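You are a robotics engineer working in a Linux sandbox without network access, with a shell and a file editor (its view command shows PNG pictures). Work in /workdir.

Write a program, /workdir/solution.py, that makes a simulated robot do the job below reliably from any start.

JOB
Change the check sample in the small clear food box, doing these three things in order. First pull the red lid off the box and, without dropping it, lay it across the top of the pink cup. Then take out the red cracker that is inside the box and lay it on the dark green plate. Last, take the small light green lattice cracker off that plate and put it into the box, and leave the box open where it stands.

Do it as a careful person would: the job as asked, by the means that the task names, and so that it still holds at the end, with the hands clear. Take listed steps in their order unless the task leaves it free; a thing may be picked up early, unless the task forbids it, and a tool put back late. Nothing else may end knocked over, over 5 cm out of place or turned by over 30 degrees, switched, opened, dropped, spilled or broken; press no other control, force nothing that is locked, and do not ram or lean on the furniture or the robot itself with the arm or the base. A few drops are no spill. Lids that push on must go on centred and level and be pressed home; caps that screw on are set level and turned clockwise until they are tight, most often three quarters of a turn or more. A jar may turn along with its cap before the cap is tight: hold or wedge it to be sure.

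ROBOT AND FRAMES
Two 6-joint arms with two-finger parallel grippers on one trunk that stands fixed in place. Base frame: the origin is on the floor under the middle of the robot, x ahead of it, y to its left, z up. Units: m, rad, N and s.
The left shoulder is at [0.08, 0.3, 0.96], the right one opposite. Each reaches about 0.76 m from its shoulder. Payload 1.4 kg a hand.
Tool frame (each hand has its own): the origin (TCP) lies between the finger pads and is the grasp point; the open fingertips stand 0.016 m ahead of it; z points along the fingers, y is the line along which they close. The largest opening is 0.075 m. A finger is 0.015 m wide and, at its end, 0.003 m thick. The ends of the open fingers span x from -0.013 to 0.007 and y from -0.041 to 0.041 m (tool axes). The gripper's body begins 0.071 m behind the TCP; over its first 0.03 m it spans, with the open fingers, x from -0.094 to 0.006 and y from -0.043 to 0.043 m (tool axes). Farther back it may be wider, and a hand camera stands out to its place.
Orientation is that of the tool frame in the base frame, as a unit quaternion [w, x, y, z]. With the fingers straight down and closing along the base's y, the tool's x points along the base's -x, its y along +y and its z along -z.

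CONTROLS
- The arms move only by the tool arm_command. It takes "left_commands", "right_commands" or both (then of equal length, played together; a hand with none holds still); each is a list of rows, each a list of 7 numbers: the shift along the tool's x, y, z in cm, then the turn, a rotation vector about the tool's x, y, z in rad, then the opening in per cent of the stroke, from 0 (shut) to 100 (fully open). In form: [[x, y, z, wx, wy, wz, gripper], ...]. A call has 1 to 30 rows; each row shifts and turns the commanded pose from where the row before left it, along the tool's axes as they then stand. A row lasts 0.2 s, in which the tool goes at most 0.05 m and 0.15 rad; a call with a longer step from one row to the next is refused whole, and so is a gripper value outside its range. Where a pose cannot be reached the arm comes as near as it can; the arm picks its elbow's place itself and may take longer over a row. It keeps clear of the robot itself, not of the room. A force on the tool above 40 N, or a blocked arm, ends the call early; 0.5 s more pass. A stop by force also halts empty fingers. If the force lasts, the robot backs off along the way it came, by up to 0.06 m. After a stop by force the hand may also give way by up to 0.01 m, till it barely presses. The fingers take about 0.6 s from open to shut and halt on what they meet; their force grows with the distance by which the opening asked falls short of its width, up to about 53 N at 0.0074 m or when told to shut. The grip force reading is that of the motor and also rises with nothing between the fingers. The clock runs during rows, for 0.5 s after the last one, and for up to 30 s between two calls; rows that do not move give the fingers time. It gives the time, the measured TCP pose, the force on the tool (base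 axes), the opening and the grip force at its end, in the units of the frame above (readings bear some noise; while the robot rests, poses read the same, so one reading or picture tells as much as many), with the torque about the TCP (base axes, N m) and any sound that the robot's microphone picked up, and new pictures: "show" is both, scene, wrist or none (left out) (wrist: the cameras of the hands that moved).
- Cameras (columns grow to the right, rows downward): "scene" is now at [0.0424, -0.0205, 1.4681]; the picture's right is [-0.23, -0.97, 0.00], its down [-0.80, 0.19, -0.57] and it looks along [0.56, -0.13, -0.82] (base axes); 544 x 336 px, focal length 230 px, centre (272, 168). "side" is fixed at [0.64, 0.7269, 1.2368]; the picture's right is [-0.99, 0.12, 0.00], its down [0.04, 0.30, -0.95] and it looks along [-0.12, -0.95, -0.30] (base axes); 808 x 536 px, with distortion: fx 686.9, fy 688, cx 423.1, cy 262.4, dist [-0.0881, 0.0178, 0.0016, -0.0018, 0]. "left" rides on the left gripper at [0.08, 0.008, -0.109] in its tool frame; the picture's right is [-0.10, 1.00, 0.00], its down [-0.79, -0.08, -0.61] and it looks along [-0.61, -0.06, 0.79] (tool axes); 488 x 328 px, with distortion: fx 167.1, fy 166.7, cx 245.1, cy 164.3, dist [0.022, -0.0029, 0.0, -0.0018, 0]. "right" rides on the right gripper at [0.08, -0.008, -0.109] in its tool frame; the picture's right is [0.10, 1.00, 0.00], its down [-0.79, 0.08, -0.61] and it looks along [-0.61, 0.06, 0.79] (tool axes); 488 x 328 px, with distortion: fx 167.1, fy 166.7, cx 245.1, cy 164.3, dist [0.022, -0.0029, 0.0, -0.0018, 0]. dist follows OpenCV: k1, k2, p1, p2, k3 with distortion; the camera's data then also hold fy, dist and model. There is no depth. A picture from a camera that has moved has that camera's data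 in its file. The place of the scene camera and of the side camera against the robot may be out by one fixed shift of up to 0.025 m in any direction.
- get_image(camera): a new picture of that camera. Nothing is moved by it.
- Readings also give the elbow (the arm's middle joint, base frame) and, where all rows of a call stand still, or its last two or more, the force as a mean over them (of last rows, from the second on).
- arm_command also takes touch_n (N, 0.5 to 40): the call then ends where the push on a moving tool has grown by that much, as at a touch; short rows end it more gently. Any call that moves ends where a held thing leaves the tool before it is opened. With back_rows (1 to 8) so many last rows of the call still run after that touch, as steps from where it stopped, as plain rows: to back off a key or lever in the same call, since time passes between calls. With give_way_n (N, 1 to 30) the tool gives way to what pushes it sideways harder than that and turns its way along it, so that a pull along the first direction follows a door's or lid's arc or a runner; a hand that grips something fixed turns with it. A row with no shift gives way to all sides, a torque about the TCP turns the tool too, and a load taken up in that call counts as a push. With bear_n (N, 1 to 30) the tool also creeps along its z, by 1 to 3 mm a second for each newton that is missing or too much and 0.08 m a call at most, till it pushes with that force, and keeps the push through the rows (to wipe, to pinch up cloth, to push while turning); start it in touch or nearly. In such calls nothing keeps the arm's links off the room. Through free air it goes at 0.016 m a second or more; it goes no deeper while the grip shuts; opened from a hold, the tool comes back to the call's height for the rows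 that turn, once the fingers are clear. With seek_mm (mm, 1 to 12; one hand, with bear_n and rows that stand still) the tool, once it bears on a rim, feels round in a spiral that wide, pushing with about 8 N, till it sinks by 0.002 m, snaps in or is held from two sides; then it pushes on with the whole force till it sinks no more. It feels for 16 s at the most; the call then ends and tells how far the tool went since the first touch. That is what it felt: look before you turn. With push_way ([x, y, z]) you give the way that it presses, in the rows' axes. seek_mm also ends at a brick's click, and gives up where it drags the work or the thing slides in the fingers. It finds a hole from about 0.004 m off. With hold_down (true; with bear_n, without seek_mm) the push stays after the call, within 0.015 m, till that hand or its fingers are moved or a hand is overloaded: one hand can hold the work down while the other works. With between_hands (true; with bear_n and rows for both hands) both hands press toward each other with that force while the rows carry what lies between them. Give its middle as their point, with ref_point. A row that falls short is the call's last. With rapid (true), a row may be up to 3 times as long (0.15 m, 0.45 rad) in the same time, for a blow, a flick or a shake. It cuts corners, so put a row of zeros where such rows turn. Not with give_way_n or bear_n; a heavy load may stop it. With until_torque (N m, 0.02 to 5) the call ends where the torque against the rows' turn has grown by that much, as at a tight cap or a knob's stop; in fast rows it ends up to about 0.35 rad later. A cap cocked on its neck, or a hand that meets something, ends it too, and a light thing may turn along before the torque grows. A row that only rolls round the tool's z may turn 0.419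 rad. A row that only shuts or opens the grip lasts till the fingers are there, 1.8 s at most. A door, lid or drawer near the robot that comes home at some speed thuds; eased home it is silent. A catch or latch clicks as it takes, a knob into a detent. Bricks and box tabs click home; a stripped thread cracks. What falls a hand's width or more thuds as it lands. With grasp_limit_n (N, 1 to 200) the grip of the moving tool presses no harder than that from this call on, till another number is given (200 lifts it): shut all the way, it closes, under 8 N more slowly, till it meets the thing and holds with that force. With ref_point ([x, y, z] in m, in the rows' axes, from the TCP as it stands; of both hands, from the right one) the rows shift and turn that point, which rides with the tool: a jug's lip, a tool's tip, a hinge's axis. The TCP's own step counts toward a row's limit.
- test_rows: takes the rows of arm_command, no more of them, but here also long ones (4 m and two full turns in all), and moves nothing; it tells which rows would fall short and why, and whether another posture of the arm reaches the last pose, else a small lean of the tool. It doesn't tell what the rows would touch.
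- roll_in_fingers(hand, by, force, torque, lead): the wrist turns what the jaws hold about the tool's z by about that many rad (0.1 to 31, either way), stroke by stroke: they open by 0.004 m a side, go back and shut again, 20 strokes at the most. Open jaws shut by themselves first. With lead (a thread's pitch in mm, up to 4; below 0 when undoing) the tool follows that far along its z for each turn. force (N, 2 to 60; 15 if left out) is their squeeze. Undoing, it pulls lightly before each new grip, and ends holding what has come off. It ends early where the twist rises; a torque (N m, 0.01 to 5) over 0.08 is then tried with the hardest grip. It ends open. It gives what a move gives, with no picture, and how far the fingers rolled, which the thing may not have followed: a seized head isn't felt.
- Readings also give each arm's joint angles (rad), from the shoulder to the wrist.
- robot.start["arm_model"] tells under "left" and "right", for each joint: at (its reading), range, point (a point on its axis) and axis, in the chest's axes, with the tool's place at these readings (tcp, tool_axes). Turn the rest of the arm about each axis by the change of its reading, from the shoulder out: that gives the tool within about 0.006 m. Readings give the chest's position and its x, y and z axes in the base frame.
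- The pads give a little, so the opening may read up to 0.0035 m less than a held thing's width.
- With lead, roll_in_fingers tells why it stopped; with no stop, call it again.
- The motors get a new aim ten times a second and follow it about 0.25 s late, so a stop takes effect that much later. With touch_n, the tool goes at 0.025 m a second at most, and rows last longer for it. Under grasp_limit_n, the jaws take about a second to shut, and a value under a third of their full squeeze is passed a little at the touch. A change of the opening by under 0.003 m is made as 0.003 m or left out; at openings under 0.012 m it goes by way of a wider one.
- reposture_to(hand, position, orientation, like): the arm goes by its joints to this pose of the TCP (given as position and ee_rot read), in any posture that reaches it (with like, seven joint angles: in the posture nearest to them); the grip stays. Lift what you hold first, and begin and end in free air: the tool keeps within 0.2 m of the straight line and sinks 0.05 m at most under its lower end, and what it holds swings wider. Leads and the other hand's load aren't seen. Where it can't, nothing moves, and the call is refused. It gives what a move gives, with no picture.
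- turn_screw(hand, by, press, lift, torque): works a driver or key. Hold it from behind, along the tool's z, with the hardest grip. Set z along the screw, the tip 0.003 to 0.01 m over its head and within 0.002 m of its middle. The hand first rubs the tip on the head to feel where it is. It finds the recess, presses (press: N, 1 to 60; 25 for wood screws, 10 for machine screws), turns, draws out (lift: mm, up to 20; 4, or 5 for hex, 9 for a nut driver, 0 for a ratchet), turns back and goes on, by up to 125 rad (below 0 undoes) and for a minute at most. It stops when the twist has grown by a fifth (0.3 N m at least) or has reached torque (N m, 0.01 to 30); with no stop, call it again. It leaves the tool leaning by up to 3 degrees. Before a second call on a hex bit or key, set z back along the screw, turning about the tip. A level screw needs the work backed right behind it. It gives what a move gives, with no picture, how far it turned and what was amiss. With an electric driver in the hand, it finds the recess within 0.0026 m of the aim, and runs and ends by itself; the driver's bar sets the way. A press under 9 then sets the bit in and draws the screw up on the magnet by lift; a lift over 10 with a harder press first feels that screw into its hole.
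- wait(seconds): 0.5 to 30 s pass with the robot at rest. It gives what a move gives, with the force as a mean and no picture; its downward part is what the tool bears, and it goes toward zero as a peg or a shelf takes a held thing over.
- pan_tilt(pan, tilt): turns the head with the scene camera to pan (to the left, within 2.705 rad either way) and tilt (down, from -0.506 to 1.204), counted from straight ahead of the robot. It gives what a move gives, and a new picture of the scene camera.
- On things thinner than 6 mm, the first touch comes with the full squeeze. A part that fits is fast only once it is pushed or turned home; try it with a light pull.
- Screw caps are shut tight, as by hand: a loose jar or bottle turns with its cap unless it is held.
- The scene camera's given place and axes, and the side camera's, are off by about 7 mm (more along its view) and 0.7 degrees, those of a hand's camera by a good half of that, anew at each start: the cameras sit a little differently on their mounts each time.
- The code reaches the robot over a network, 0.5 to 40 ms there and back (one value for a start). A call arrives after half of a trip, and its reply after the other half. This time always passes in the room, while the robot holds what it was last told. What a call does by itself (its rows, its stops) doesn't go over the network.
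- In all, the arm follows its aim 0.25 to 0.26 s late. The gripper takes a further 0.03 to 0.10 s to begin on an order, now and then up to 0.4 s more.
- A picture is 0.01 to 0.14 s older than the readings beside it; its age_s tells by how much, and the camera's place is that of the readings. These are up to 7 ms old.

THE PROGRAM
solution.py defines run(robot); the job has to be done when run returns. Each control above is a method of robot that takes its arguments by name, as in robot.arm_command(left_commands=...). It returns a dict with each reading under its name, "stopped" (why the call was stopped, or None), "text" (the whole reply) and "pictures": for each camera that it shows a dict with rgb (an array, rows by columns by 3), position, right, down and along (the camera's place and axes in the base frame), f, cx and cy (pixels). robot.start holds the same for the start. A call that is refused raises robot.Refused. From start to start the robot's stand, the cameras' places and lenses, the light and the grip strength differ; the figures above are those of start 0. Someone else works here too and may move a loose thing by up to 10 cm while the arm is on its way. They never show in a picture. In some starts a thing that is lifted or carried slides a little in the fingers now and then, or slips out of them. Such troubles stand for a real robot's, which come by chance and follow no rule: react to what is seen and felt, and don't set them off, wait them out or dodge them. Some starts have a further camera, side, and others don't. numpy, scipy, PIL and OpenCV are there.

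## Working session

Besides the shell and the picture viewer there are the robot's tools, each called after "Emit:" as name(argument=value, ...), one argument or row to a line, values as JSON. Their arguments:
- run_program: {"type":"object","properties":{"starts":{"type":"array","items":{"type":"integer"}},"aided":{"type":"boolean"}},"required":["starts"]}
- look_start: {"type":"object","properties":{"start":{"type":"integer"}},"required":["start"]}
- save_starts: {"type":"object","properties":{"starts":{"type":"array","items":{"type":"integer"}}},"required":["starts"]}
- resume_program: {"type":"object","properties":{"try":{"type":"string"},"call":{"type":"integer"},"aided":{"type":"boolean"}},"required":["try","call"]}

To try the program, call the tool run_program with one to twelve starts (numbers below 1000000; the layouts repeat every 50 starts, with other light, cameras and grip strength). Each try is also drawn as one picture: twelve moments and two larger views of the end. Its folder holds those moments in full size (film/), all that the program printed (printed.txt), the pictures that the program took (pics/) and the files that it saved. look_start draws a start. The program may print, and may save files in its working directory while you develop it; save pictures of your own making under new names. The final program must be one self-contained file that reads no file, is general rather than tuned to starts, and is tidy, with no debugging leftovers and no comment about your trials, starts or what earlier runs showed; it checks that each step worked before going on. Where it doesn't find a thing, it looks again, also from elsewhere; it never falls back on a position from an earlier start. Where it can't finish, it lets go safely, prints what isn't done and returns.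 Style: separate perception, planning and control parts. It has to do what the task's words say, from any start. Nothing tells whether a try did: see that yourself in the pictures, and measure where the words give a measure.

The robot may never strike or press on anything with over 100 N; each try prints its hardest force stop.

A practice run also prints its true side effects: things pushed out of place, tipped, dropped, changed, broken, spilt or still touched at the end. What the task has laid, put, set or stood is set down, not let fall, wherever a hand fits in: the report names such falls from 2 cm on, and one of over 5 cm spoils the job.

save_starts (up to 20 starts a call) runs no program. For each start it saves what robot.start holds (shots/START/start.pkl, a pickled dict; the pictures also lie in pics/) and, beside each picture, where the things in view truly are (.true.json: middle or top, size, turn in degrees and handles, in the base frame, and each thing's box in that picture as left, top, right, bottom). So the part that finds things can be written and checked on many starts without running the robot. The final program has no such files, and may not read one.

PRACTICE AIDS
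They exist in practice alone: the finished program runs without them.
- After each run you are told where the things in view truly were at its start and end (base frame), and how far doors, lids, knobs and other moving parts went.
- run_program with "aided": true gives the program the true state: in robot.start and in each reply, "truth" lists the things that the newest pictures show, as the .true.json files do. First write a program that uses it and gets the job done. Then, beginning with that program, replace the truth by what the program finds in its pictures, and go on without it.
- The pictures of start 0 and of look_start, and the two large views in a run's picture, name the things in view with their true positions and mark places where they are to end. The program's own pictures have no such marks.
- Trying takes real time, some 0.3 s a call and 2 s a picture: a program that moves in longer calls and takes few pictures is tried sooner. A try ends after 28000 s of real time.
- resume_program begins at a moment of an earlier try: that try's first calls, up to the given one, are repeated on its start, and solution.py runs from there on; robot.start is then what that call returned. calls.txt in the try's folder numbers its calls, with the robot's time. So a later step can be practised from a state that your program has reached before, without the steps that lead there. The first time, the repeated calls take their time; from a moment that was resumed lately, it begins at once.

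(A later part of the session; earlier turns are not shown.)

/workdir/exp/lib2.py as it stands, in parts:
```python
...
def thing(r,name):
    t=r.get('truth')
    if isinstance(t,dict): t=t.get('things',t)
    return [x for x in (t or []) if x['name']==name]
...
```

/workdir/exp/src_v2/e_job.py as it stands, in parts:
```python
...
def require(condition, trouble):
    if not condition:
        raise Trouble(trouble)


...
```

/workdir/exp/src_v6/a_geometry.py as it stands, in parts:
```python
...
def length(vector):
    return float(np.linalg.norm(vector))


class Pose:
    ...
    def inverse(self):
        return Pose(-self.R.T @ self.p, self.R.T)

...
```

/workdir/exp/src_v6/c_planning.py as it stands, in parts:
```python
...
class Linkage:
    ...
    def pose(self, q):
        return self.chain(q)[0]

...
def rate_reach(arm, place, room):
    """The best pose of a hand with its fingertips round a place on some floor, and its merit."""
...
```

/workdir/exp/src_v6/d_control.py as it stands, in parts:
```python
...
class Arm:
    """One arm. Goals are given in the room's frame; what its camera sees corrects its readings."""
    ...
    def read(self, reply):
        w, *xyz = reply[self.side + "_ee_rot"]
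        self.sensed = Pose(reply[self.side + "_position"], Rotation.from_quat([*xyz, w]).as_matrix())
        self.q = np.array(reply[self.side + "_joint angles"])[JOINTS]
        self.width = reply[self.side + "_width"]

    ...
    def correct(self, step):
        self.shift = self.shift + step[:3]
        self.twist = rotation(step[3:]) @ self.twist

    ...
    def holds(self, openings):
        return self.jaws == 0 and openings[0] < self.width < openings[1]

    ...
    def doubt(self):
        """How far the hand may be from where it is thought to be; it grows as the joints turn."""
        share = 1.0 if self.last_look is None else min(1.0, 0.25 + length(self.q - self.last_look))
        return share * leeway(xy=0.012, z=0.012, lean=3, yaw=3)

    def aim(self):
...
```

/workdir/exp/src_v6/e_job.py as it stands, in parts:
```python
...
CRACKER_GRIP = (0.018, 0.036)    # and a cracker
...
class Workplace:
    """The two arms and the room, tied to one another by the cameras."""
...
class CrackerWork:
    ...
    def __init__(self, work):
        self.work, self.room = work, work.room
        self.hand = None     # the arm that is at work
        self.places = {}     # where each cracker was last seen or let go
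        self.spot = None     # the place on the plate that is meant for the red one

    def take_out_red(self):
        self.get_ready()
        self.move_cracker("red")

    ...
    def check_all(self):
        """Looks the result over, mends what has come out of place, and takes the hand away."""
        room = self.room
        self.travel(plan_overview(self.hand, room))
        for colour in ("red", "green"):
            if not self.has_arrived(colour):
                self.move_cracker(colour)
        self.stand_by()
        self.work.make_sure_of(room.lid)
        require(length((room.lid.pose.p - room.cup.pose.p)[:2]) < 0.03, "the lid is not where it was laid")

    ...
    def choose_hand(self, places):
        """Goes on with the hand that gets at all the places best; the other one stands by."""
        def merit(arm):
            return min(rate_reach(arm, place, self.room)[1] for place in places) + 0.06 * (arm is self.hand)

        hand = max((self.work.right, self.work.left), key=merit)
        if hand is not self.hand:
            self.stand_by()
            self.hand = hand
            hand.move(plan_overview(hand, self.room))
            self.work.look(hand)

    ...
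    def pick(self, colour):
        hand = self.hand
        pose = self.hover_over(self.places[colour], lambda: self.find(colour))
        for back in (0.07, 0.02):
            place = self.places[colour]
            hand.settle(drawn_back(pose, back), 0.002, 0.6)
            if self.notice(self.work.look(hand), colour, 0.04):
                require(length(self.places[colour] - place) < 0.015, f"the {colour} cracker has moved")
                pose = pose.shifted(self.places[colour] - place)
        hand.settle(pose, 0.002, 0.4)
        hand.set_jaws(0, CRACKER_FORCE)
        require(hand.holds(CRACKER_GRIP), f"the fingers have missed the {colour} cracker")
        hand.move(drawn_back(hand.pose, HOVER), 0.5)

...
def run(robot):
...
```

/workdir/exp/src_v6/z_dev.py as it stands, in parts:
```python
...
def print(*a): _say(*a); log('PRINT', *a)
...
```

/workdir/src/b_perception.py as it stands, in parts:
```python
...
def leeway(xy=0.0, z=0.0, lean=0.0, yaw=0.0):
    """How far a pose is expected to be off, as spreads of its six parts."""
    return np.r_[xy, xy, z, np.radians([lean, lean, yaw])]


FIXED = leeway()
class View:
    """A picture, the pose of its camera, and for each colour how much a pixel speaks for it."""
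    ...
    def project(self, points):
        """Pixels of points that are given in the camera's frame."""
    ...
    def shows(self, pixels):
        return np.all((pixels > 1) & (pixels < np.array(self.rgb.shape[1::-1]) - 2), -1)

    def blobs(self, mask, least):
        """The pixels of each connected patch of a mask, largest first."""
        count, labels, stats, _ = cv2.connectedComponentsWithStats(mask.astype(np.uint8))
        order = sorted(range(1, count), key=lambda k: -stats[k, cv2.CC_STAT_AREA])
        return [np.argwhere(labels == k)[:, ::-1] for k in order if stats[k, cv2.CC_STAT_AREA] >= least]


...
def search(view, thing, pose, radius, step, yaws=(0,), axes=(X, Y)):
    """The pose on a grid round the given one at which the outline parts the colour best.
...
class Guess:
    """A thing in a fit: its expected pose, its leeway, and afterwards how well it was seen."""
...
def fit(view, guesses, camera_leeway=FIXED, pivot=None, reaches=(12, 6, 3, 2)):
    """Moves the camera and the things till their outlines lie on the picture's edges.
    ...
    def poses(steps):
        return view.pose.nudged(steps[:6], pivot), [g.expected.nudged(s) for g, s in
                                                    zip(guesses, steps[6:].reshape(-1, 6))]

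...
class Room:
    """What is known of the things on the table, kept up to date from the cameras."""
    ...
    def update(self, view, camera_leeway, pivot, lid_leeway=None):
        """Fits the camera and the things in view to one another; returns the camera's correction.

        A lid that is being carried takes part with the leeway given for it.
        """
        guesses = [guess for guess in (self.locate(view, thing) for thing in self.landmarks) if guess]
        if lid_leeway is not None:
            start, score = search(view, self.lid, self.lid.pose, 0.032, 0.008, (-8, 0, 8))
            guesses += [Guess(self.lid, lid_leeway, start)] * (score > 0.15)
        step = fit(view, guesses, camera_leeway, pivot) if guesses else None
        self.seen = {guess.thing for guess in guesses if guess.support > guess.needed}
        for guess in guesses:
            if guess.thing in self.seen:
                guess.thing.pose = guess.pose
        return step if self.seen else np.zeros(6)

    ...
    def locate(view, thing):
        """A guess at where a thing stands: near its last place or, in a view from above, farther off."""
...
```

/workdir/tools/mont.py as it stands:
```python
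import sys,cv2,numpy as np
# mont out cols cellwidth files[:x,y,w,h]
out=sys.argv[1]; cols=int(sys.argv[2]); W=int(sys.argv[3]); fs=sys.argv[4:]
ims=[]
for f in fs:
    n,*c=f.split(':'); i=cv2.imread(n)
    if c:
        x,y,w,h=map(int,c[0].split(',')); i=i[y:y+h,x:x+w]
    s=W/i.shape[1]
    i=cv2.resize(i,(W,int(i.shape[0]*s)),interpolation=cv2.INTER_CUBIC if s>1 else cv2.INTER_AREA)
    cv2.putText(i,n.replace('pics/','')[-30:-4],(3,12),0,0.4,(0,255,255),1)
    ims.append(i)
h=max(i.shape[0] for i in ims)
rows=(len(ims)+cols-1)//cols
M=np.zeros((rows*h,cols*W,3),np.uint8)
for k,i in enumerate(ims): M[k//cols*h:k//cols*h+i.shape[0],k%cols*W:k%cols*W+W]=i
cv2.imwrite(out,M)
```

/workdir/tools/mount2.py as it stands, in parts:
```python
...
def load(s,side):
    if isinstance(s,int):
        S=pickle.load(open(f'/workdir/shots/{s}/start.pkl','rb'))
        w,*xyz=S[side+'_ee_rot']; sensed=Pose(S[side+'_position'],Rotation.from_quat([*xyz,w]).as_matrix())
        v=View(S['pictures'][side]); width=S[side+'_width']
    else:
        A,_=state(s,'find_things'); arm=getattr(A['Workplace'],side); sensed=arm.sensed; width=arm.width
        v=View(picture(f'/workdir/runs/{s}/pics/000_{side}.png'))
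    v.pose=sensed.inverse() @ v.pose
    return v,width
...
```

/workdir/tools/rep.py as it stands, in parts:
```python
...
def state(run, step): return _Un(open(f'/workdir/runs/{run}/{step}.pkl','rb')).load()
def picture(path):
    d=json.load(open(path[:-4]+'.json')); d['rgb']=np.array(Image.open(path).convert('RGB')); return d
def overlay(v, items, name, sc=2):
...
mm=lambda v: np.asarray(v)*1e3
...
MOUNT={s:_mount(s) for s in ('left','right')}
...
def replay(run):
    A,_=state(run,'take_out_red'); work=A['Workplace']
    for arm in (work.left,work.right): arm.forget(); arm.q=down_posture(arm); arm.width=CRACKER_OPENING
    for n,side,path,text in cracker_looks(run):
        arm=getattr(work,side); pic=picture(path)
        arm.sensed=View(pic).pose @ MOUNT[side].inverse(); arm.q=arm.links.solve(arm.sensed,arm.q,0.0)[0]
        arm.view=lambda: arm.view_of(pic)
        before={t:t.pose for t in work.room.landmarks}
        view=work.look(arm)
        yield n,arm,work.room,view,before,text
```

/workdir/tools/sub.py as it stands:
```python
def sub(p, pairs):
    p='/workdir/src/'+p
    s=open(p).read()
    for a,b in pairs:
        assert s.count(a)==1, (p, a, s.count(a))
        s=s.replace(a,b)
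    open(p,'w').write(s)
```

View /tmp/m.jpg

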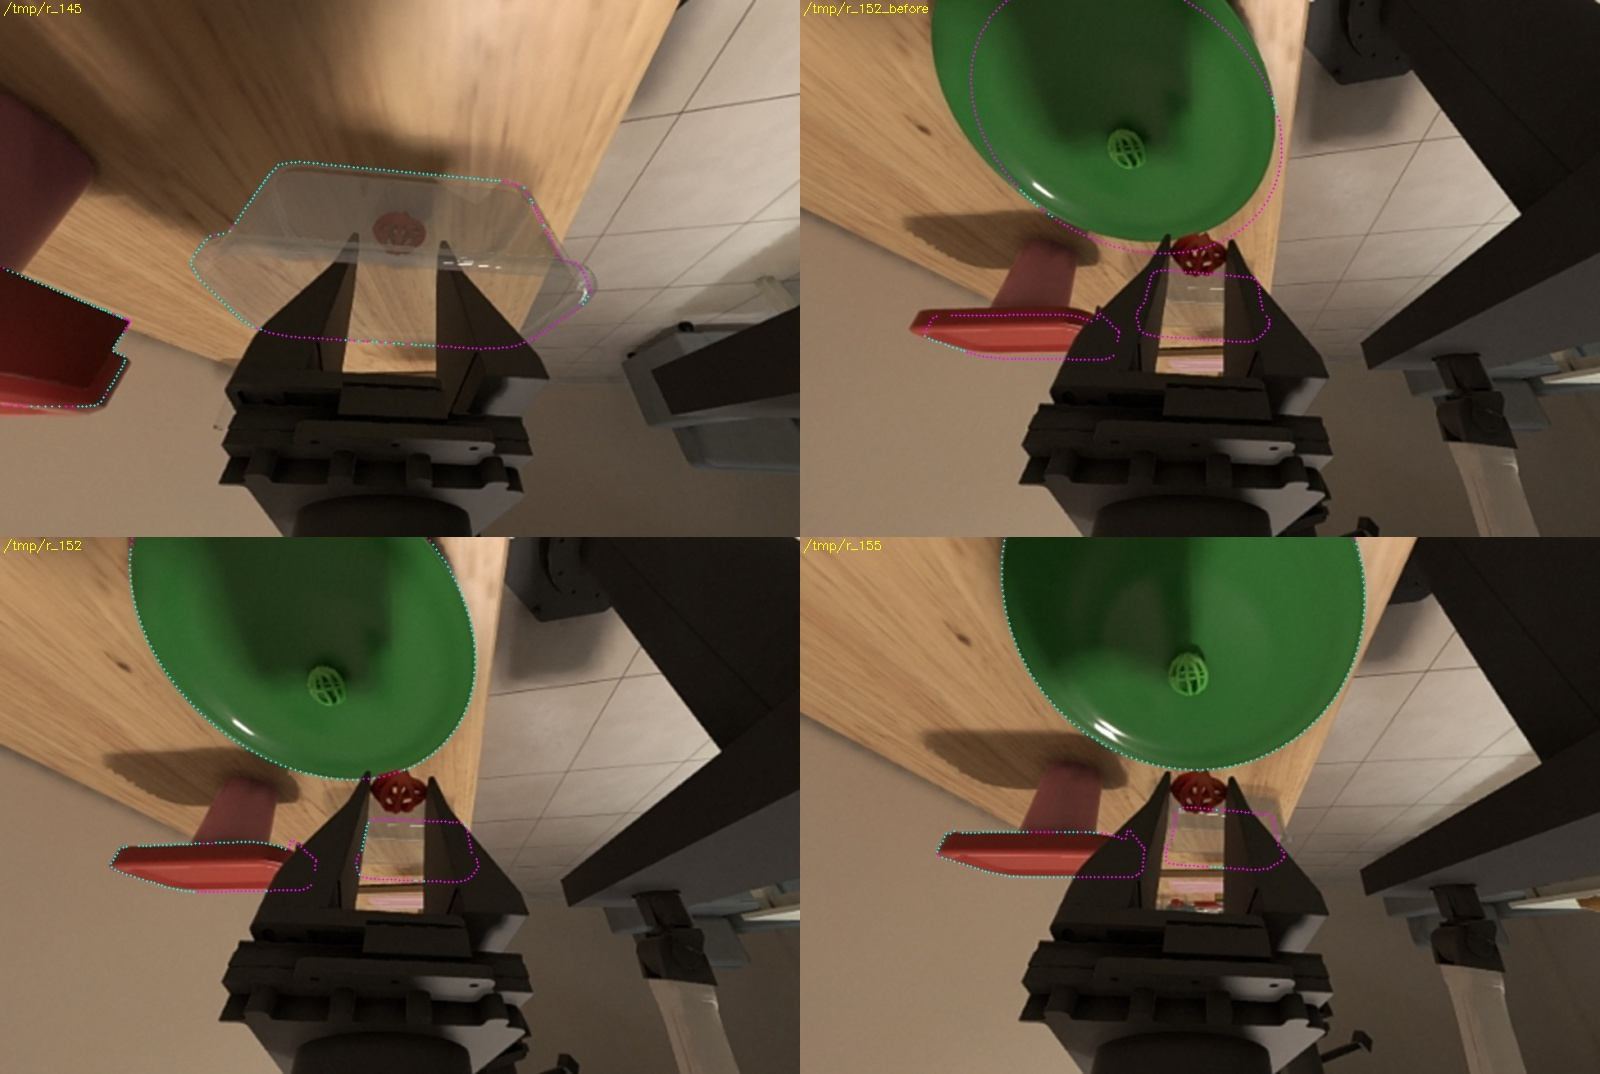

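```bash
cd /workdir && cat tools/jumps.py; ls runs/*/take_out_red.pkl | wc -l; ls -d runs/0[5-6]*/take_out_red.pkl | cut -d/ -f2 | tr '\n' ' '
```

```text
exec(open('/workdir/tools/rep.py').read())
from multiprocessing import Pool
_loc=Room.locate
INFO={}
def locate(view, thing):
    g=_loc(view,thing)
    if g and g.needed==0.6:
        s=search(view, thing, thing.pose, 0.032, 0.008, (0,) if thing.round else (-8, 0, 8))[1]
        pts,px,n=outline(view,view.pose,thing,g.pose)
        vis=in_sight(view,thing.colour,px,2.5*n)
        INFO[thing]=(g,s,search(view, thing, thing.pose, 0.128, 0.008, (0,) if thing.round else range(-40,41,10))[1],vis.mean(),vis.sum())
    return g
Room.locate=staticmethod(locate)
def elev(view,t,pose):
    d=view.pose.p-pose@np.vstack(t.parts).mean(0); return np.degrees(np.arcsin(d[2]/length(d)))
def job(run):
    out=[]; c=0
    for n,arm,room,view,before,text in replay(run):
        c+=1
        if run.endswith(('225','228')): print(run,n,arm.side,'z %.0f'%(1e3*arm.pose.p[2]),[(t.name,round(elev(view,t,t.pose))) for t in room.landmarks])
        for t,(g,s,b,vis,cnt) in INFO.items():
            out.append(f'{run} [{n}] {arm.side[0]} {t.name} near {s:.2f} far {b:.2f} vis {vis:.2f} n {cnt} support {g.support:.2f} jump {mm(g.pose.p-before[t].p)[:2]} {g.pose.yaw-before[t].yaw:.0f} elev {elev(view,t,before[t]):.0f} {"TAKEN" if t in room.seen else ""}')
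            overlay(view,[(t,g.pose)],f'/tmp/j_{run}_{n}.jpg',1)
        INFO.clear()
    return out,c
runs=[os.path.basename(d) for r in sys.argv[1:] for d in sorted(glob.glob(f'/workdir/runs/{r}_start*'))]
with Pool(os.cpu_count()) as p:
    R=p.map(job,runs)
for o,c in R:
    for l in o: print(l)
print(sum(c for _,c in R),'looks')
64
051_start0 051_start2 051_start3 051_start6 051_start9 054_start11 054_start13 054_start14 054_start15 054_start16 054_start17 055_start100 055_start101 055_start102 055_start103 055_start104 055_start105 055_start106 055_start107 055_start108 055_start109 055_start110 055_start111 056_start18 056_start19 056_start20 057_start21 057_start22 057_start23 057_start24 059_start225 059_start226 059_start227 059_start228 059_start229 059_start230 059_start231 059_start232 059_start233 059_start234 059_start235 059_start236 060_start37 060_start38 060_start39 060_start40 060_start41 060_start42 061_start43 061_start44 061_start45 061_start46 061_start47 061_start48 063_start318 063_start319 063_start321 064_start318 064_start319 
```

```bash
cd /workdir && cat > tools/drift.py <<'EOF'
exec(open('/workdir/tools/rep.py').read())
from multiprocessing import Pool
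if len(sys.argv)>2: exec(open(sys.argv[2]).read())
NOISE=float(os.environ.get('NOISE',0))
_look=Workplace.look
def job(run):
    rng=np.random.default_rng(int(run.split('start')[1]))
    def look(self,arm,*a,**k):
        if NOISE: arm.correct(rng.normal(size=6)*arm.doubt()*NOISE)
        return _look(self,arm,*a,**k)
    Workplace.look=look
    try:
        A0,_=state(run,'find_things')
        for s in MOUNT: MOUNT[s]=getattr(A0['Workplace'],s).sensed.inverse() @ View(picture(f'/workdir/runs/{run}/pics/000_{s}.png')).pose
        rows=[]
        for n,arm,room,view,before,text in replay(run):
            near=min((room.box,room.plate),key=lambda t:length(t.pose.p-arm.pose.p))
            rows.append((run,n,max(length(t.pose.p-before[t].p) for t in before),length((room.lid.pose.p-room.cup.pose.p)[:2]),arm.pose@[0,0,0.014]-near.pose.p,near.name,near in room.seen,room.lid in room.seen))
        return rows
    except Exception as e: print(run,repr(e)); return []
runs=[p.split('/')[-2] for r in ('055','056','057','059','063','064') for p in sorted(glob.glob(f'/workdir/runs/{r}_start*/take_out_red.pkl'))]
with Pool(2) as p: R=sum(p.map(job,runs),[])
pickle.dump(R,open(f'/tmp/drift_{sys.argv[1]}.pkl','wb'))
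J=np.array([r[2] for r in R]); D=np.array([r[3] for r in R])
print(len(R),'looks; jumps',mm(np.percentile(J,[50,90,99,100])),'>15mm',(J>.015).sum(),'>25mm',(J>.025).sum(),'lid-cup',mm(np.percentile(D,[50,90,99,100])),'near seen',np.mean([r[6] for r in R]).round(3))
print([(r[0],r[1],round(1e3*r[2])) for r in R if r[2]>.02])
EOF
cat > exp/g1.py <<'EOF'
def update(self, view, camera_leeway, pivot, lid_leeway=None):
    guesses = [guess for guess in (self.locate(view, thing) for thing in self.landmarks) if guess]
    guesses.sort(key=lambda guess: length(guess.pose.p - view.pose.p))
    guesses = guesses[:1] + [guess for guess in guesses[1:] if guess.leeway is not FIXED]
    if lid_leeway is not None:
        start, score = search(view, self.lid, self.lid.pose, 0.032, 0.008, (-8, 0, 8))
        guesses += [Guess(self.lid, lid_leeway, start)] * (score > 0.15)
    step = fit(view, guesses, camera_leeway, pivot) if guesses else None
    self.seen = {guess.thing for guess in guesses if guess.support > guess.needed}
    for guess in guesses:
        if guess.thing in self.seen:
            guess.thing.pose = guess.pose
    return step if self.seen else np.zeros(6)
Room.update=update
EOF
time python3 tools/drift.py old; python3 tools/drift.py g1 exp/g1.py; NOISE=0.7 python3 tools/drift.py oldn; NOISE=0.7 python3 tools/drift.py g1n exp/g1.py
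```

```text
055_start105 KeyError('Job')
055_start106 KeyError('Job')
055_start107 KeyError('Job')
055_start108 KeyError('Job')
055_start109 KeyError('Job')
407 looks; jumps [ 2.1 10.9 49.1 58.3] >15mm 30 >25mm 19 lid-cup [ 4.9 20.4 42.  59.2] near seen 1.0
[('057_start21', 164, 28), ('057_start21', 171, 46), ('057_start23', 132, 21), ('057_start24', 186, 27), ('057_start24', 189, 23), ('059_start225', 120, 22), ('059_start225', 127, 28), ('059_start226', 118, 46), ('059_start226', 127, 40), ('059_start227', 173, 40), ('059_start229', 119, 51), ('059_start229', 126, 42), ('059_start230', 158, 41), ('059_start230', 194, 33), ('059_start234', 125, 27), ('059_start235', 121, 29), ('059_start235', 141, 29), ('059_start235', 163, 24), ('063_start318', 139, 21), ('063_start319', 123, 58), ('063_start319', 128, 57), ('063_start319', 139, 52), ('063_start319', 163, 49), ('064_start318', 133, 47)]
055_start100 KeyError('Job')
055_start101 KeyError('Job')
055_start102 KeyError('Job')
055_start103 KeyError('Job')
055_start104 KeyError('Job')
055_start110 KeyError('Job')
055_start111 KeyError('Job')
055_start105 KeyError('Job')
055_start106 KeyError('Job')
055_start107 KeyError('Job')
055_start108 KeyError('Job')
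055_start109 KeyError('Job')
407 looks; jumps [ 1.9 12.4 47.8 72.9] >15mm 32 >25mm 21 lid-cup [ 4.2 13.9 38.5 75.4] near seen 1.0
[('057_start21', 164, 28), ('057_start21', 171, 46), ('057_start23', 132, 21), ('059_start225', 120, 28), ('059_start225', 127, 26), ('059_start226', 118, 46), ('059_start226', 127, 40), ('059_start227', 173, 40), ('059_start229', 119, 51), ('059_start229', 126, 42), ('059_start230', 158, 41), ('059_start230', 194, 33), ('059_start231', 144, 42), ('059_start231', 148, 22), ('059_start231', 165, 73), ('059_start234', 125, 27), ('059_start235', 121, 29), ('059_start235', 141, 29), ('059_start235', 163, 25), ('063_start319', 123, 73), ('063_start319', 128, 49), ('063_start319', 137, 22), ('063_start319', 139, 48), ('063_start319', 163, 48), ('064_start318', 140, 22), ('064_start318', 170, 31)]
055_start100 KeyError('Job')
055_start101 KeyError('Job')
055_start102 KeyError('Job')
055_start103 KeyError('Job')
055_start104 KeyError('Job')
055_start105 KeyError('Job')
055_start106 KeyError('Job')
055_start107 KeyError('Job')
055_start108 KeyError('Job')
055_start109 KeyError('Job')
055_start110 KeyError('Job')
055_start111 KeyError('Job')
407 looks; jumps [ 2.9 14.4 44.7 50.4] >15mm 38 >25mm 25 lid-cup [ 7.  29.6 82.9 82.9] near seen 1.0
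[('056_start18', 133, 26), ('056_start18', 153, 26), ('056_start18', 161, 25), ('056_start20', 130, 33), ('056_start20', 135, 30), ('057_start21', 164, 26), ('057_start21', 178, 40), ('057_start22', 151, 49), ('057_start22', 165, 50), ('057_start23', 132, 22), ('057_start24', 186, 23), ('059_start226', 118, 33), ('059_start226', 127, 32), ('059_start227', 173, 42), ('059_start233', 144, 27), ('059_start233', 190, 23), ('059_start233', 191, 27), ('059_start234', 130, 27), ('059_start234', 156, 27), ('059_start235', 113, 21), ('063_start318', 139, 28), ('063_start319', 139, 50), ('063_start319', 145, 33), ('063_start319', 273, 48), ('063_start319', 276, 32), ('064_start318', 133, 45), ('064_start318', 163, 21), ('064_start318', 180, 26), ('064_start319', 115, 38), ('064_start319', 117, 27)]
055_start100 KeyError('Job')
055_start101 KeyError('Job')
055_start102 KeyError('Job')
055_start103 KeyError('Job')
055_start104 KeyError('Job')
055_start105 KeyError('Job')
055_start106 KeyError('Job')
055_start107 KeyError('Job')
055_start108 KeyError('Job')
055_start109 KeyError('Job')
055_start110 KeyError('Job')
055_start111 KeyError('Job')
407 looks; jumps [ 2.8 12.8 43.8 60.4] >15mm 34 >25mm 21 lid-cup [ 6.3 25.7 88.9 88.9] near seen 1.0
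[('057_start21', 164, 28), ('057_start21', 171, 60), ('057_start23', 132, 26), ('057_start23', 145, 20), ('057_start24', 186, 25), ('057_start24', 189, 20), ('059_start226', 118, 33), ('059_start226', 127, 32), ('059_start227', 173, 44), ('059_start228', 148, 24), ('059_start232', 139, 22), ('059_start233', 141, 24), ('059_start233', 144, 38), ('059_start233', 191, 26), ('059_start235', 113, 25), ('063_start319', 123, 42), ('063_start319', 128, 40), ('063_start319', 139, 49), ('063_start319', 145, 30), ('063_start319', 273, 33), ('063_start319', 276, 47), ('064_start318', 135, 41), ('064_start318', 148, 44), ('064_start318', 170, 25), ('064_start318', 183, 22), ('064_start319', 115, 46), ('064_start319', 117, 29), ('064_start319', 126, 28)]
real	0m44.157s
user	1m17.315s
sys	0m1.264s
```

```bash
cd /workdir && sed -i "s/('055','056'/('056'/" tools/drift.py && python3 - <<'EOF'
s=open('tools/drift.py').read()
s=s.replace("near in room.seen,room.lid in room.seen))","near in room.seen,room.lid in room.seen,max(before,key=lambda t:length(t.pose.p-before[t].p)).name[-3:]))")
s=s.replace("print([(r[0],r[1],round(1e3*r[2])) for r in R if r[2]>.02])","print(' '.join(f'{r[0][9:]}/{r[1]}:{r[-1]}{1e3*r[2]:.0f}@{r[5][-3:]}' for r in R if r[2]>.02))")
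open('tools/drift.py','w').write(s)
EOF
cat > exp/g2.py <<'EOF'
def overlooks(view, thing):
    ray = view.pose.p - thing.pose @ thing.parts[0].mean(0)
    return ray[2] > 0.6 * length(ray[:2])
def update(self, view, camera_leeway, pivot, lid_leeway=None):
    guesses = [guess for guess in (self.locate(view, thing) for thing in self.landmarks) if guess]
    guesses.sort(key=lambda guess: length(guess.pose.p - view.pose.p))
    guesses = guesses[:1] + [guess for guess in guesses[1:] if guess.leeway is not FIXED]
    if lid_leeway is not None:
        start, score = search(view, self.lid, self.lid.pose, 0.032, 0.008, (-8, 0, 8))
        guesses += [Guess(self.lid, lid_leeway, start)] * (score > 0.15)
    step = fit(view, guesses, camera_leeway, pivot) if guesses else None
    self.seen = {guess.thing for guess in guesses if guess.support > guess.needed}
    for guess in guesses:
        if guess.thing in self.seen and (guess is guesses[0] or overlooks(view, guess.thing) or guess.leeway is lid_leeway):
            guess.thing.pose = guess.pose
    return step if self.seen else np.zeros(6)
Room.update=update
EOF
python3 tools/drift.py g1 exp/g1.py;  python3 tools/drift.py g2 exp/g2.py; NOISE=0.7 python3 tools/drift.py g2n exp/g2.py
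```

```text
407 looks; jumps [ 1.9 12.4 47.8 72.9] >15mm 32 >25mm 21 lid-cup [ 4.2 13.9 38.5 75.4] near seen 1.0
21/164:box28@ate 21/171:box46@ate 23/132:lid21@box 225/120:lid28@box 225/127:lid26@ate 226/118:lid46@box 226/127:ate40@ate 227/173:box40@ate 229/119:lid51@box 229/126:lid42@ate 230/158:lid41@box 230/194:lid33@box 231/144:box42@ate 231/148:box22@ate 231/165:box73@box 234/125:lid27@box 235/121:ate29@box 235/141:lid29@ate 235/163:box25@box 319/123:lid73@box 319/128:lid49@box 319/137:lid22@box 319/139:ate48@box 319/163:ate48@ate 318/140:box22@ate 318/170:lid31@box
407 looks; jumps [ 1.2  3.7  8.1 11.9] >15mm 0 >25mm 0 lid-cup [1.7 5.  8.5 8.6] near seen 1.0

407 looks; jumps [ 2.   5.3 24.2 46. ] >15mm 7 >25mm 3 lid-cup [ 1.7  6.9 31.7 31.7] near seen 1.0
235/113:box25@box 319/163:ate35@ate 319/169:box26@ate 319/206:lid25@ate 319/115:ate46@box
```

```bash
cd /workdir && python3 - <<'EOF'
import pickle,numpy as np
np.set_printoptions(precision=1,suppress=True,linewidth=200)
L={k:pickle.load(open(f'/tmp/drift_{k}.pkl','rb')) for k in ('old','oldn','g2','g2n')}
for a,b in (('old','g2'),('old','oldn'),('g2','g2n')):
    D=np.array([abs(x[4]-y[4]) for x,y in zip(L[a],L[b]) if x[5]==y[5]])*1e3
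    print(a,b,len(D),'xy',np.percentile(np.hypot(D[:,0],D[:,1]),[50,90,99,100]),'z',np.percentile(D[:,2],[50,90,99,100]))
for x,y in zip(L['old'],L['g2']):
    if np.linalg.norm(x[4]-y[4])>0.006: print(x[0],x[1],x[5],x[4]*1e3,y[4]*1e3)
EOF
```

```text
old g2 407 xy [0.4 1.8 5.5 7.7] z [ 0.1  0.5  7.6 12.6]
old oldn 407 xy [ 0.8  2.8  9.2 11.3] z [ 0.1  0.9  6.7 11.9]
g2 g2n 407 xy [ 0.6  3.   9.3 65.3] z [ 0.2  1.2 10.  38.1]
056_start18 190 clear box [-15.1 -34.8  77.6] [-14.  -33.5  84. ]
057_start24 186 clear box [  2.6 -27.2  92.9] [ -1.6 -33.2  91.5]
057_start24 201 clear box [  0.3 -27.4  92.2] [  0.1 -29.8  85.3]
059_start228 148 clear box [ -7.2 -23.1  95.6] [-12.6 -24.5 103.2]
059_start233 167 clear box [ 15.8 -30.3  92.7] [ 12.  -34.4 100.1]
059_start233 171 clear box [ -6.4 -28.1  93.5] [ -8.7 -30.4 102.2]
059_start233 188 clear box [ -3.8 -31.   96.2] [ -1.6 -27.1  91.7]
063_start318 181 clear box [ -1.  -38.7  89. ] [  5.9 -35.2  88.3]
064_start318 122 clear box [ -3.9 -34.7  89.4] [ -2.5 -39.4  85.1]
064_start318 163 clear box [ -1.9 -42.2  81.9] [ -0.2 -41.3  94.6]
064_start318 170 clear box [ -4.5 -25.2  73.4] [ -8.5 -29.3  85.4]
064_start318 180 clear box [ -6.3 -35.5  83.2] [ -9.6 -38.2  95.4]
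```

```bash
cd /workdir && cat > /tmp/t.py <<'EOF'
exec(open('/workdir/tools/rep.py').read())
tag=sys.argv[1]
if len(sys.argv)>2: exec(open(sys.argv[2]).read())
for run in ('064_start318','059_start233','059_start228'):
    A0,_=state(run,'find_things')
    for s in MOUNT: MOUNT[s]=getattr(A0['Workplace'],s).sensed.inverse() @ View(picture(f'/workdir/runs/{run}/pics/000_{s}.png')).pose
    out=[]
    for n,arm,room,view,before,text in replay(run):
        out.append(f'{n}{arm.side[0]}:{1e3*arm.shift[2]:.0f}')
        overlay(view,[(t,t.pose) for t in room.landmarks],f'/tmp/v_{tag}_{run[-3:]}_{n}.jpg')
    print(tag,run,' '.join(out))
EOF
python3 /tmp/t.py old; python3 /tmp/t.py g2 exp/g2.py; python3 tools/mont.py /tmp/m.jpg 2 800 /tmp/v_old_318_163.jpg /tmp/v_g2_318_163.jpg /tmp/v_old_233_171.jpg /tmp/v_g2_233_171.jpg
```

```text
old 064_start318 120r:6 122r:4 124r:3 128r:1 133r:3 135r:6 140r:4 146r:5 148r:6 153r:4 157r:5 163r:-3 170r:1 180r:-0 183r:4 184r:4
old 059_start233 115r:7 117r:8 120r:2 128r:2 141r:6 144r:6 150r:5 152r:7 155r:6 161r:5 167r:5 171r:4 174r:7 188r:11 190r:6 191r:6
old 059_start228 111r:3 113r:9 119r:6 122r:1 129r:1 131r:2 136r:1 138r:2 140r:2 142r:2 148r:4 150r:3 161r:2 163r:3 164r:3
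g2 064_start318 120r:6 122r:-0 124r:1 128r:1 133r:4 135r:6 140r:4 146r:5 148r:6 153r:4 157r:5 163r:11 170r:13 180r:12 183r:4 184r:4
g2 059_start233 115r:7 117r:5 120r:4 128r:2 141r:6 144r:6 150r:5 152r:7 155r:6 161r:5 167r:13 171r:12 174r:10 188r:6 190r:6 191r:6
g2 059_start228 111r:3 113r:9 119r:6 122r:1 129r:1 131r:2 136r:1 138r:3 140r:2 142r:2 148r:12 150r:6 161r:8 163r:3 164r:3
```

View /tmp/m.jpg

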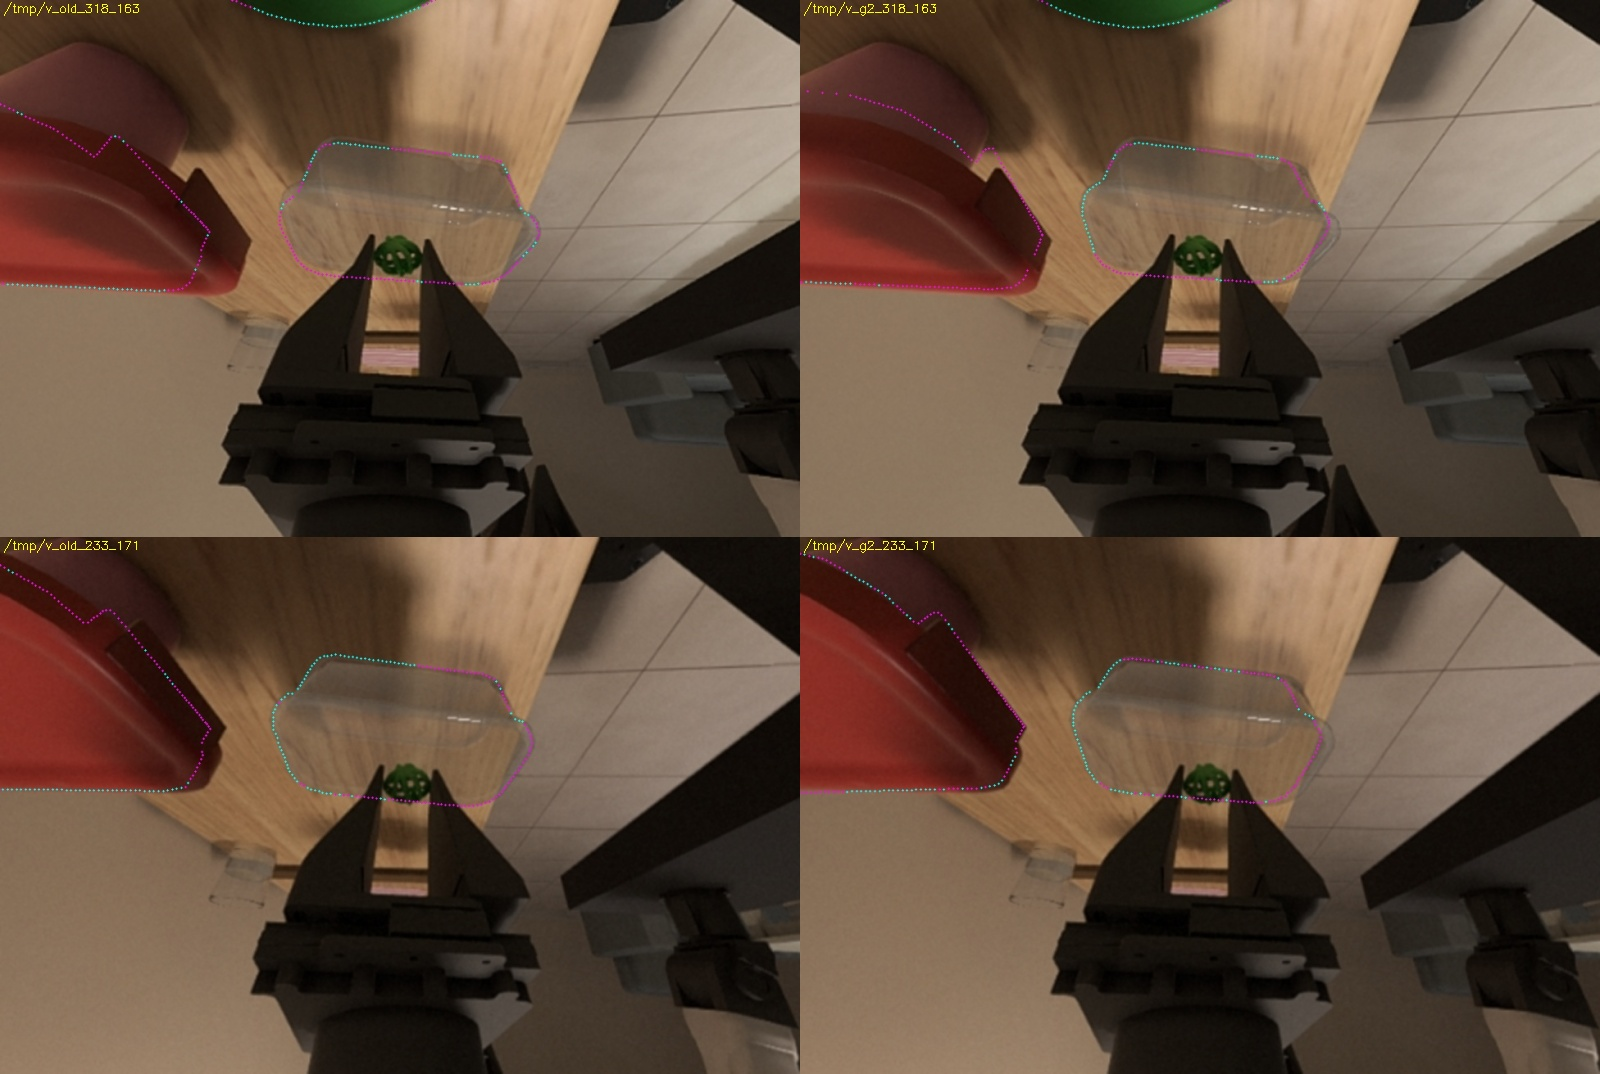

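```bash
cd /workdir && python3 - <<'EOF'
s=open('tools/drift.py').read()
s=s.replace("max(before,key=lambda t:length(t.pose.p-before[t].p)).name[-3:]))","arm.side,arm.shift[2],max(before,key=lambda t:length(t.pose.p-before[t].p)).name[-3:]))")
s+='''
G={}
for r in R: G.setdefault((r[0],r[-3]),[]).append(r[-2])
Z=np.concatenate([np.array(z)-np.median(z) for z in G.values()])
print('z scatter',mm(np.percentile(abs(Z),[50,90,97,99,100])))
'''
open('tools/drift.py','w').write(s)
EOF
for z in 0.004 0.002 0.001; do cat exp/g2.py > exp/g3_$z.py; cat >> exp/g3_$z.py <<EOF
def doubt(self):
    if self.last_look is None: return leeway(xy=0.012, z=0.012, lean=3, yaw=3)
    return min(1.0, 0.25 + length(self.q - self.last_look)) * leeway(xy=0.012, z=$z, lean=3, yaw=3)
Arm.doubt=doubt
EOF
echo z $z; python3 tools/drift.py g3_$z exp/g3_$z.py; done; echo old;  python3 tools/drift.py old | tail -1; echo g2; python3 tools/drift.py g2 exp/g2.py | tail -1
```

```text
z 0.004
407 looks; jumps [ 1.1  3.7  8.3 13.2] >15mm 0 >25mm 0 lid-cup [ 1.7  5.9  7.8 10.3] near seen 1.0

z scatter [ 1.1  4.4  6.8  7.5 10.2]
z 0.002
407 looks; jumps [ 1.1  3.6  9.2 43.8] >15mm 2 >25mm 2 lid-cup [1.7 6.1 8.3 9.5] near seen 1.0
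231/144:box44@ate 231/165:box44@box
z scatter [0.9 4.  6.4 7.3 8.4]
z 0.001
407 looks; jumps [ 1.3  3.8 12.4 71. ] >15mm 3 >25mm 3 lid-cup [1.7 5.9 7.8 9.3] near seen 1.0
231/144:box42@ate 231/148:box28@ate 231/165:box71@box
z scatter [0.7 3.  4.1 5.7 8.4]
old
z scatter [ 1.1  5.   7.2  9.6 11.2]
g2
z scatter [ 1.2  5.4  7.2  8.6 10.4]
```

```bash
cd /workdir && cat > /tmp/t.py <<'EOF'
exec(open('/workdir/tools/rep.py').read())
exec(open('exp/g3_0.002.py').read())
for run in ('059_start231',):
    A0,_=state(run,'find_things')
    for s in MOUNT: MOUNT[s]=getattr(A0['Workplace'],s).sensed.inverse() @ View(picture(f'/workdir/runs/{run}/pics/000_{s}.png')).pose
    for n,arm,room,view,before,text in replay(run):
        print(n,arm.side,mm(arm.shift),mm(room.box.pose.p[:2]),round(room.box.pose.yaw),[(t.name[-3:],round(length(t.pose.p-view.pose.p),2),overlooks(view,t),t in room.seen) for t in room.landmarks])
        overlay(view,[(t,t.pose) for t in room.landmarks],f'/tmp/v_{n}.jpg')
EOF
python3 /tmp/t.py;  python3 tools/mont.py /tmp/m.jpg 2 800 /tmp/v_144.jpg /tmp/v_165.jpg
```

```text
118 left [-7.7  3.4  5.8] [479.2  82.6] -11 [('ate', 0.43, np.True_, True), ('lid', 0.39, np.False_, True), ('box', 0.3, np.True_, True)]
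120 left [-9.6  4.7  2.8] [477.9  85.1] -12 [('ate', 0.4, np.False_, True), ('lid', 0.3, np.False_, True), ('box', 0.23, np.True_, True)]
123 left [-9.8  7.5  2.5] [477.3  85.4] -12 [('ate', 0.38, np.False_, True), ('lid', 0.29, np.False_, True), ('box', 0.22, np.True_, True)]
127 left [-11.2   7.8   1.7] [476.3  84.7] -11 [('ate', 0.35, np.False_, True), ('lid', 0.26, np.False_, True), ('box', 0.17, np.True_, True)]
133 left [-11.6   5.2  -0.9] [476.3  84.7] -11 [('ate', 0.26, np.True_, True), ('lid', 0.27, np.False_, True), ('box', 0.17, np.True_, True)]
135 left [-10.8   5.9  -1. ] [476.3  84.7] -11 [('ate', 0.24, np.True_, True), ('lid', 0.26, np.False_, False), ('box', 0.16, np.True_, True)]
144 left [-11.3   5.4  -1.3] [448.9  50.4] -7 [('ate', 0.26, np.True_, True), ('lid', 0.27, np.False_, True), ('box', 0.16, np.True_, True)]
146 left [-12.7   5.9  -2. ] [448.9  50.4] -7 [('ate', 0.23, np.False_, True), ('lid', 0.23, np.False_, True), ('box', 0.12, np.True_, False)]
148 left [-10.1   7.6  -3.3] [448.9  50.4] -7 [('ate', 0.24, np.True_, True), ('lid', 0.27, np.False_, True), ('box', 0.15, np.True_, False)]
150 left [-12.7   5.6  -1.6] [448.9  50.4] -7 [('ate', 0.23, np.False_, True), ('lid', 0.23, np.False_, True), ('box', 0.12, np.True_, False)]
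153 left [-11.8   6.8  -3.6] [448.9  50.4] -7 [('ate', 0.21, np.False_, True), ('lid', 0.26, np.False_, True), ('box', 0.12, np.True_, False)]
157 left [-11.7   7.2  -3.9] [448.9  50.4] -7 [('ate', 0.17, np.False_, True), ('lid', 0.24, np.False_, False), ('box', 0.09, np.True_, False)]
165 left [-10.8   3.   -1. ] [475.9  84.8] -12 [('ate', 0.4, np.False_, True), ('lid', 0.3, np.False_, True), ('box', 0.23, np.True_, True)]
170 left [-10.2   2.9  -1. ] [476.2  84.6] -12 [('ate', 0.38, np.False_, True), ('lid', 0.29, np.False_, True), ('box', 0.21, np.True_, True)]
175 left [-10.1   2.9  -1.1] [476.2  84.6] -12 [('ate', 0.39, np.False_, True), ('lid', 0.3, np.False_, True), ('box', 0.23, np.True_, True)]
177 left [-10.8   2.    2.5] [476.7  81.8] -10 [('ate', 0.42, np.True_, True), ('lid', 0.39, np.False_, True), ('box', 0.3, np.True_, True)]
178 left [-11.2   1.9   2.7] [476.7  81.8] -10 [('ate', 0.42, np.True_, True), ('lid', 0.39, np.False_, True), ('box', 0.3, np.True_, True)]
```

View /tmp/m.jpg

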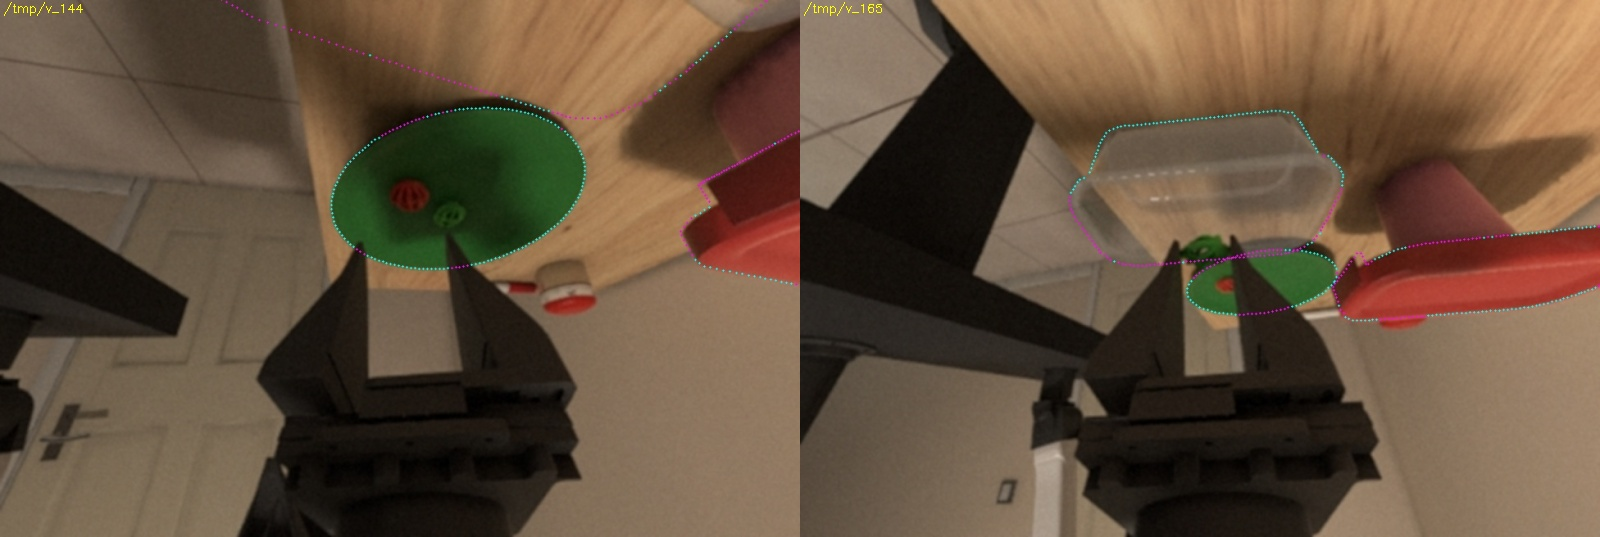

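```bash
cd /workdir && python3 - <<'EOF'
import sys; sys.path.insert(0,'tools')
from sub import sub
sub('b_perception.py', [('''    def blobs(self, mask, least):
''','''    def overlooks(self, thing):
        """Whether the thing's middle is in the picture and seen from above, so that its place can be told."""
        middle = thing.pose @ thing.parts[0].mean(0)
        ray = self.pose.p - middle
        return ray[2] > 0.6 * length(ray[:2]) and self.shows(self.project(self.pose.inverse() @ middle))

    def blobs(self, mask, least):
'''),
('''        A lid that is being carried takes part with the leeway given for it.
        """
        guesses = [guess for guess in (self.locate(view, thing) for thing in self.landmarks) if guess]
        if lid_leeway is not None:
            start, score = search(view, self.lid, self.lid.pose, 0.032, 0.008, (-8, 0, 8))
            guesses += [Guess(self.lid, lid_leeway, start)] * (score > 0.15)
        step = fit(view, guesses, camera_leeway, pivot) if guesses else None
        self.seen = {guess.thing for guess in guesses if guess.support > guess.needed}
        for guess in guesses:
            if guess.thing in self.seen:
                guess.thing.pose = guess.pose
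''','''        Beyond the nearest thing, faint ones are left out and those seen from the side keep their poses.
        A lid that is being carried takes part with the leeway given for it.
        """
        guesses = [guess for guess in (self.locate(view, thing) for thing in self.landmarks) if guess]
        guesses.sort(key=lambda guess: length(guess.pose.p - pivot))
        guesses[1:] = [guess for guess in guesses[1:] if guess.leeway is not FIXED]
        sidelong = {guess.thing for guess in guesses[1:] if not view.overlooks(guess.thing)}
        if lid_leeway is not None:
            start, score = search(view, self.lid, self.lid.pose, 0.032, 0.008, (-8, 0, 8))
            guesses += [Guess(self.lid, lid_leeway, start)] * (score > 0.15)
        step = fit(view, guesses, camera_leeway, pivot) if guesses else None
        self.seen = {guess.thing for guess in guesses if guess.support > guess.needed}
        for guess in guesses:
            if guess.thing in self.seen - sidelong:
                guess.thing.pose = guess.pose
'''),
('''        ray = view.pose.p - thing.pose @ thing.parts[0].mean(0)
        if score < 0.7 and ray[2] > 0.6 * length(ray[:2]):
''','''        if score < 0.7 and view.overlooks(thing):
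''')])
sub('d_control.py', [('''        share = 1.0 if self.last_look is None else min(1.0, 0.25 + length(self.q - self.last_look))
        return share * leeway(xy=0.012, z=0.012, lean=3, yaw=3)
''','''        if self.last_look is None:
            return leeway(xy=0.012, z=0.012, lean=3, yaw=3)
        return min(1.0, 0.25 + length(self.q - self.last_look)) * leeway(xy=0.012, z=0.003, lean=3, yaw=3)
''')])
sub('e_job.py', [('''        self.spot = None     # the place on the plate that is meant for the red one
''','''        self.spot = None     # the place on the plate that is meant for the red one
        self.misses = {work.left: 0, work.right: 0}
'''),
('''        """Goes on with the hand that gets at all the places best; the other one stands by."""
        def merit(arm):
            return min(rate_reach(arm, place, self.room)[1] for place in places) + 0.06 * (arm is self.hand)
''','''        """Goes on with the hand that gets at all the places best and misses least; the other stands by."""
        def merit(arm):
            reach = min(rate_reach(arm, place, self.room)[1] for place in places)
            return reach + 0.06 * (arm is self.hand) - 0.06 * self.misses[arm]
'''),
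('''        require(hand.holds(CRACKER_GRIP), f"the fingers have missed the {colour} cracker")
''','''        self.misses[hand] += not hand.holds(CRACKER_GRIP)
        require(hand.holds(CRACKER_GRIP), f"the fingers have missed the {colour} cracker")
'''),
('''[:2]) < 0.03, "the lid is not where it was laid")''','''[:2]) < 0.04, "the lid is not where it was laid")''')])
EOF
python3 tools/drift.py new; NOISE=0.7 python3 tools/drift.py newn; sed -i 's/^exec(open(.exp.g3.*$//' /tmp/t.py; awk 'length>110' src/[a-e]*.py; cat tools/margins.py | head -40
```

```text
407 looks; jumps [ 1.1  3.3  7.7 13.2] >15mm 0 >25mm 0 lid-cup [1.4 2.3 2.8 2.8] near seen 1.0

z scatter [1.  4.3 6.3 7.1 9.9]
407 looks; jumps [ 1.9  4.7 12.5 46. ] >15mm 3 >25mm 1 lid-cup [1.4 2.3 2.8 2.8] near seen 1.0
235/113:box25@box 319/115:ate46@box
z scatter [ 1.2  4.4  6.5  7.8 10.3]
import sys, re, glob
for d in sorted(sum((glob.glob(f'/workdir/runs/{r}_start*') for r in sys.argv[1:]), [])):
    L=open(d+'/log.txt').read(); parts=re.split(r'^== (\w+).*$', L, flags=re.M); S={}
    for k,v in zip(parts[1::2],parts[2::2]): S[k]=S.get(k,'')+v
    j=lambda k: re.findall(r'jaws \w (\S+)', S.get(k,''))
    pulls=len(re.findall('pull \[', S.get('pull_lid','')))
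    peel=len(re.findall('look', S.get('peel_lid','')))
    tip=re.findall(r'tip \[(.*?)\]', S.get('clasp_box',''))
    lay=len(re.findall('look', S.get('lay_lid','')))
    print(d.split('start')[-1], 'pinch', j('pinch_lid'), 'clasp', j('clasp_box'), ' '.join(tip[-1].split()) if tip else '', 'pull', 2*pulls+2, 'peel', peel, 'draw', len(j('set_box_back')), 'lay', lay, 'crk', [w for w in j('take_out_red')+j('put_in_green') if float(w)<0.04])
```

```bash
cd /workdir && sed -i 's/< 0.04, "the lid is not where/< 0.03, "the lid is not where/' src/e_job.py && ./dev.sh None "" 0 && cp -r src exp/src_v7 && cat tools/brief.sh
```

```text
#!/bin/sh
# brief.sh RUN : one short block per start
for d in /workdir/runs/$1_start*; do echo "--- $(basename $d)"; grep -h "PRINT\|stopped =\|^end\|  True \|  False " $d/log.txt | cut -c1-150; done
```

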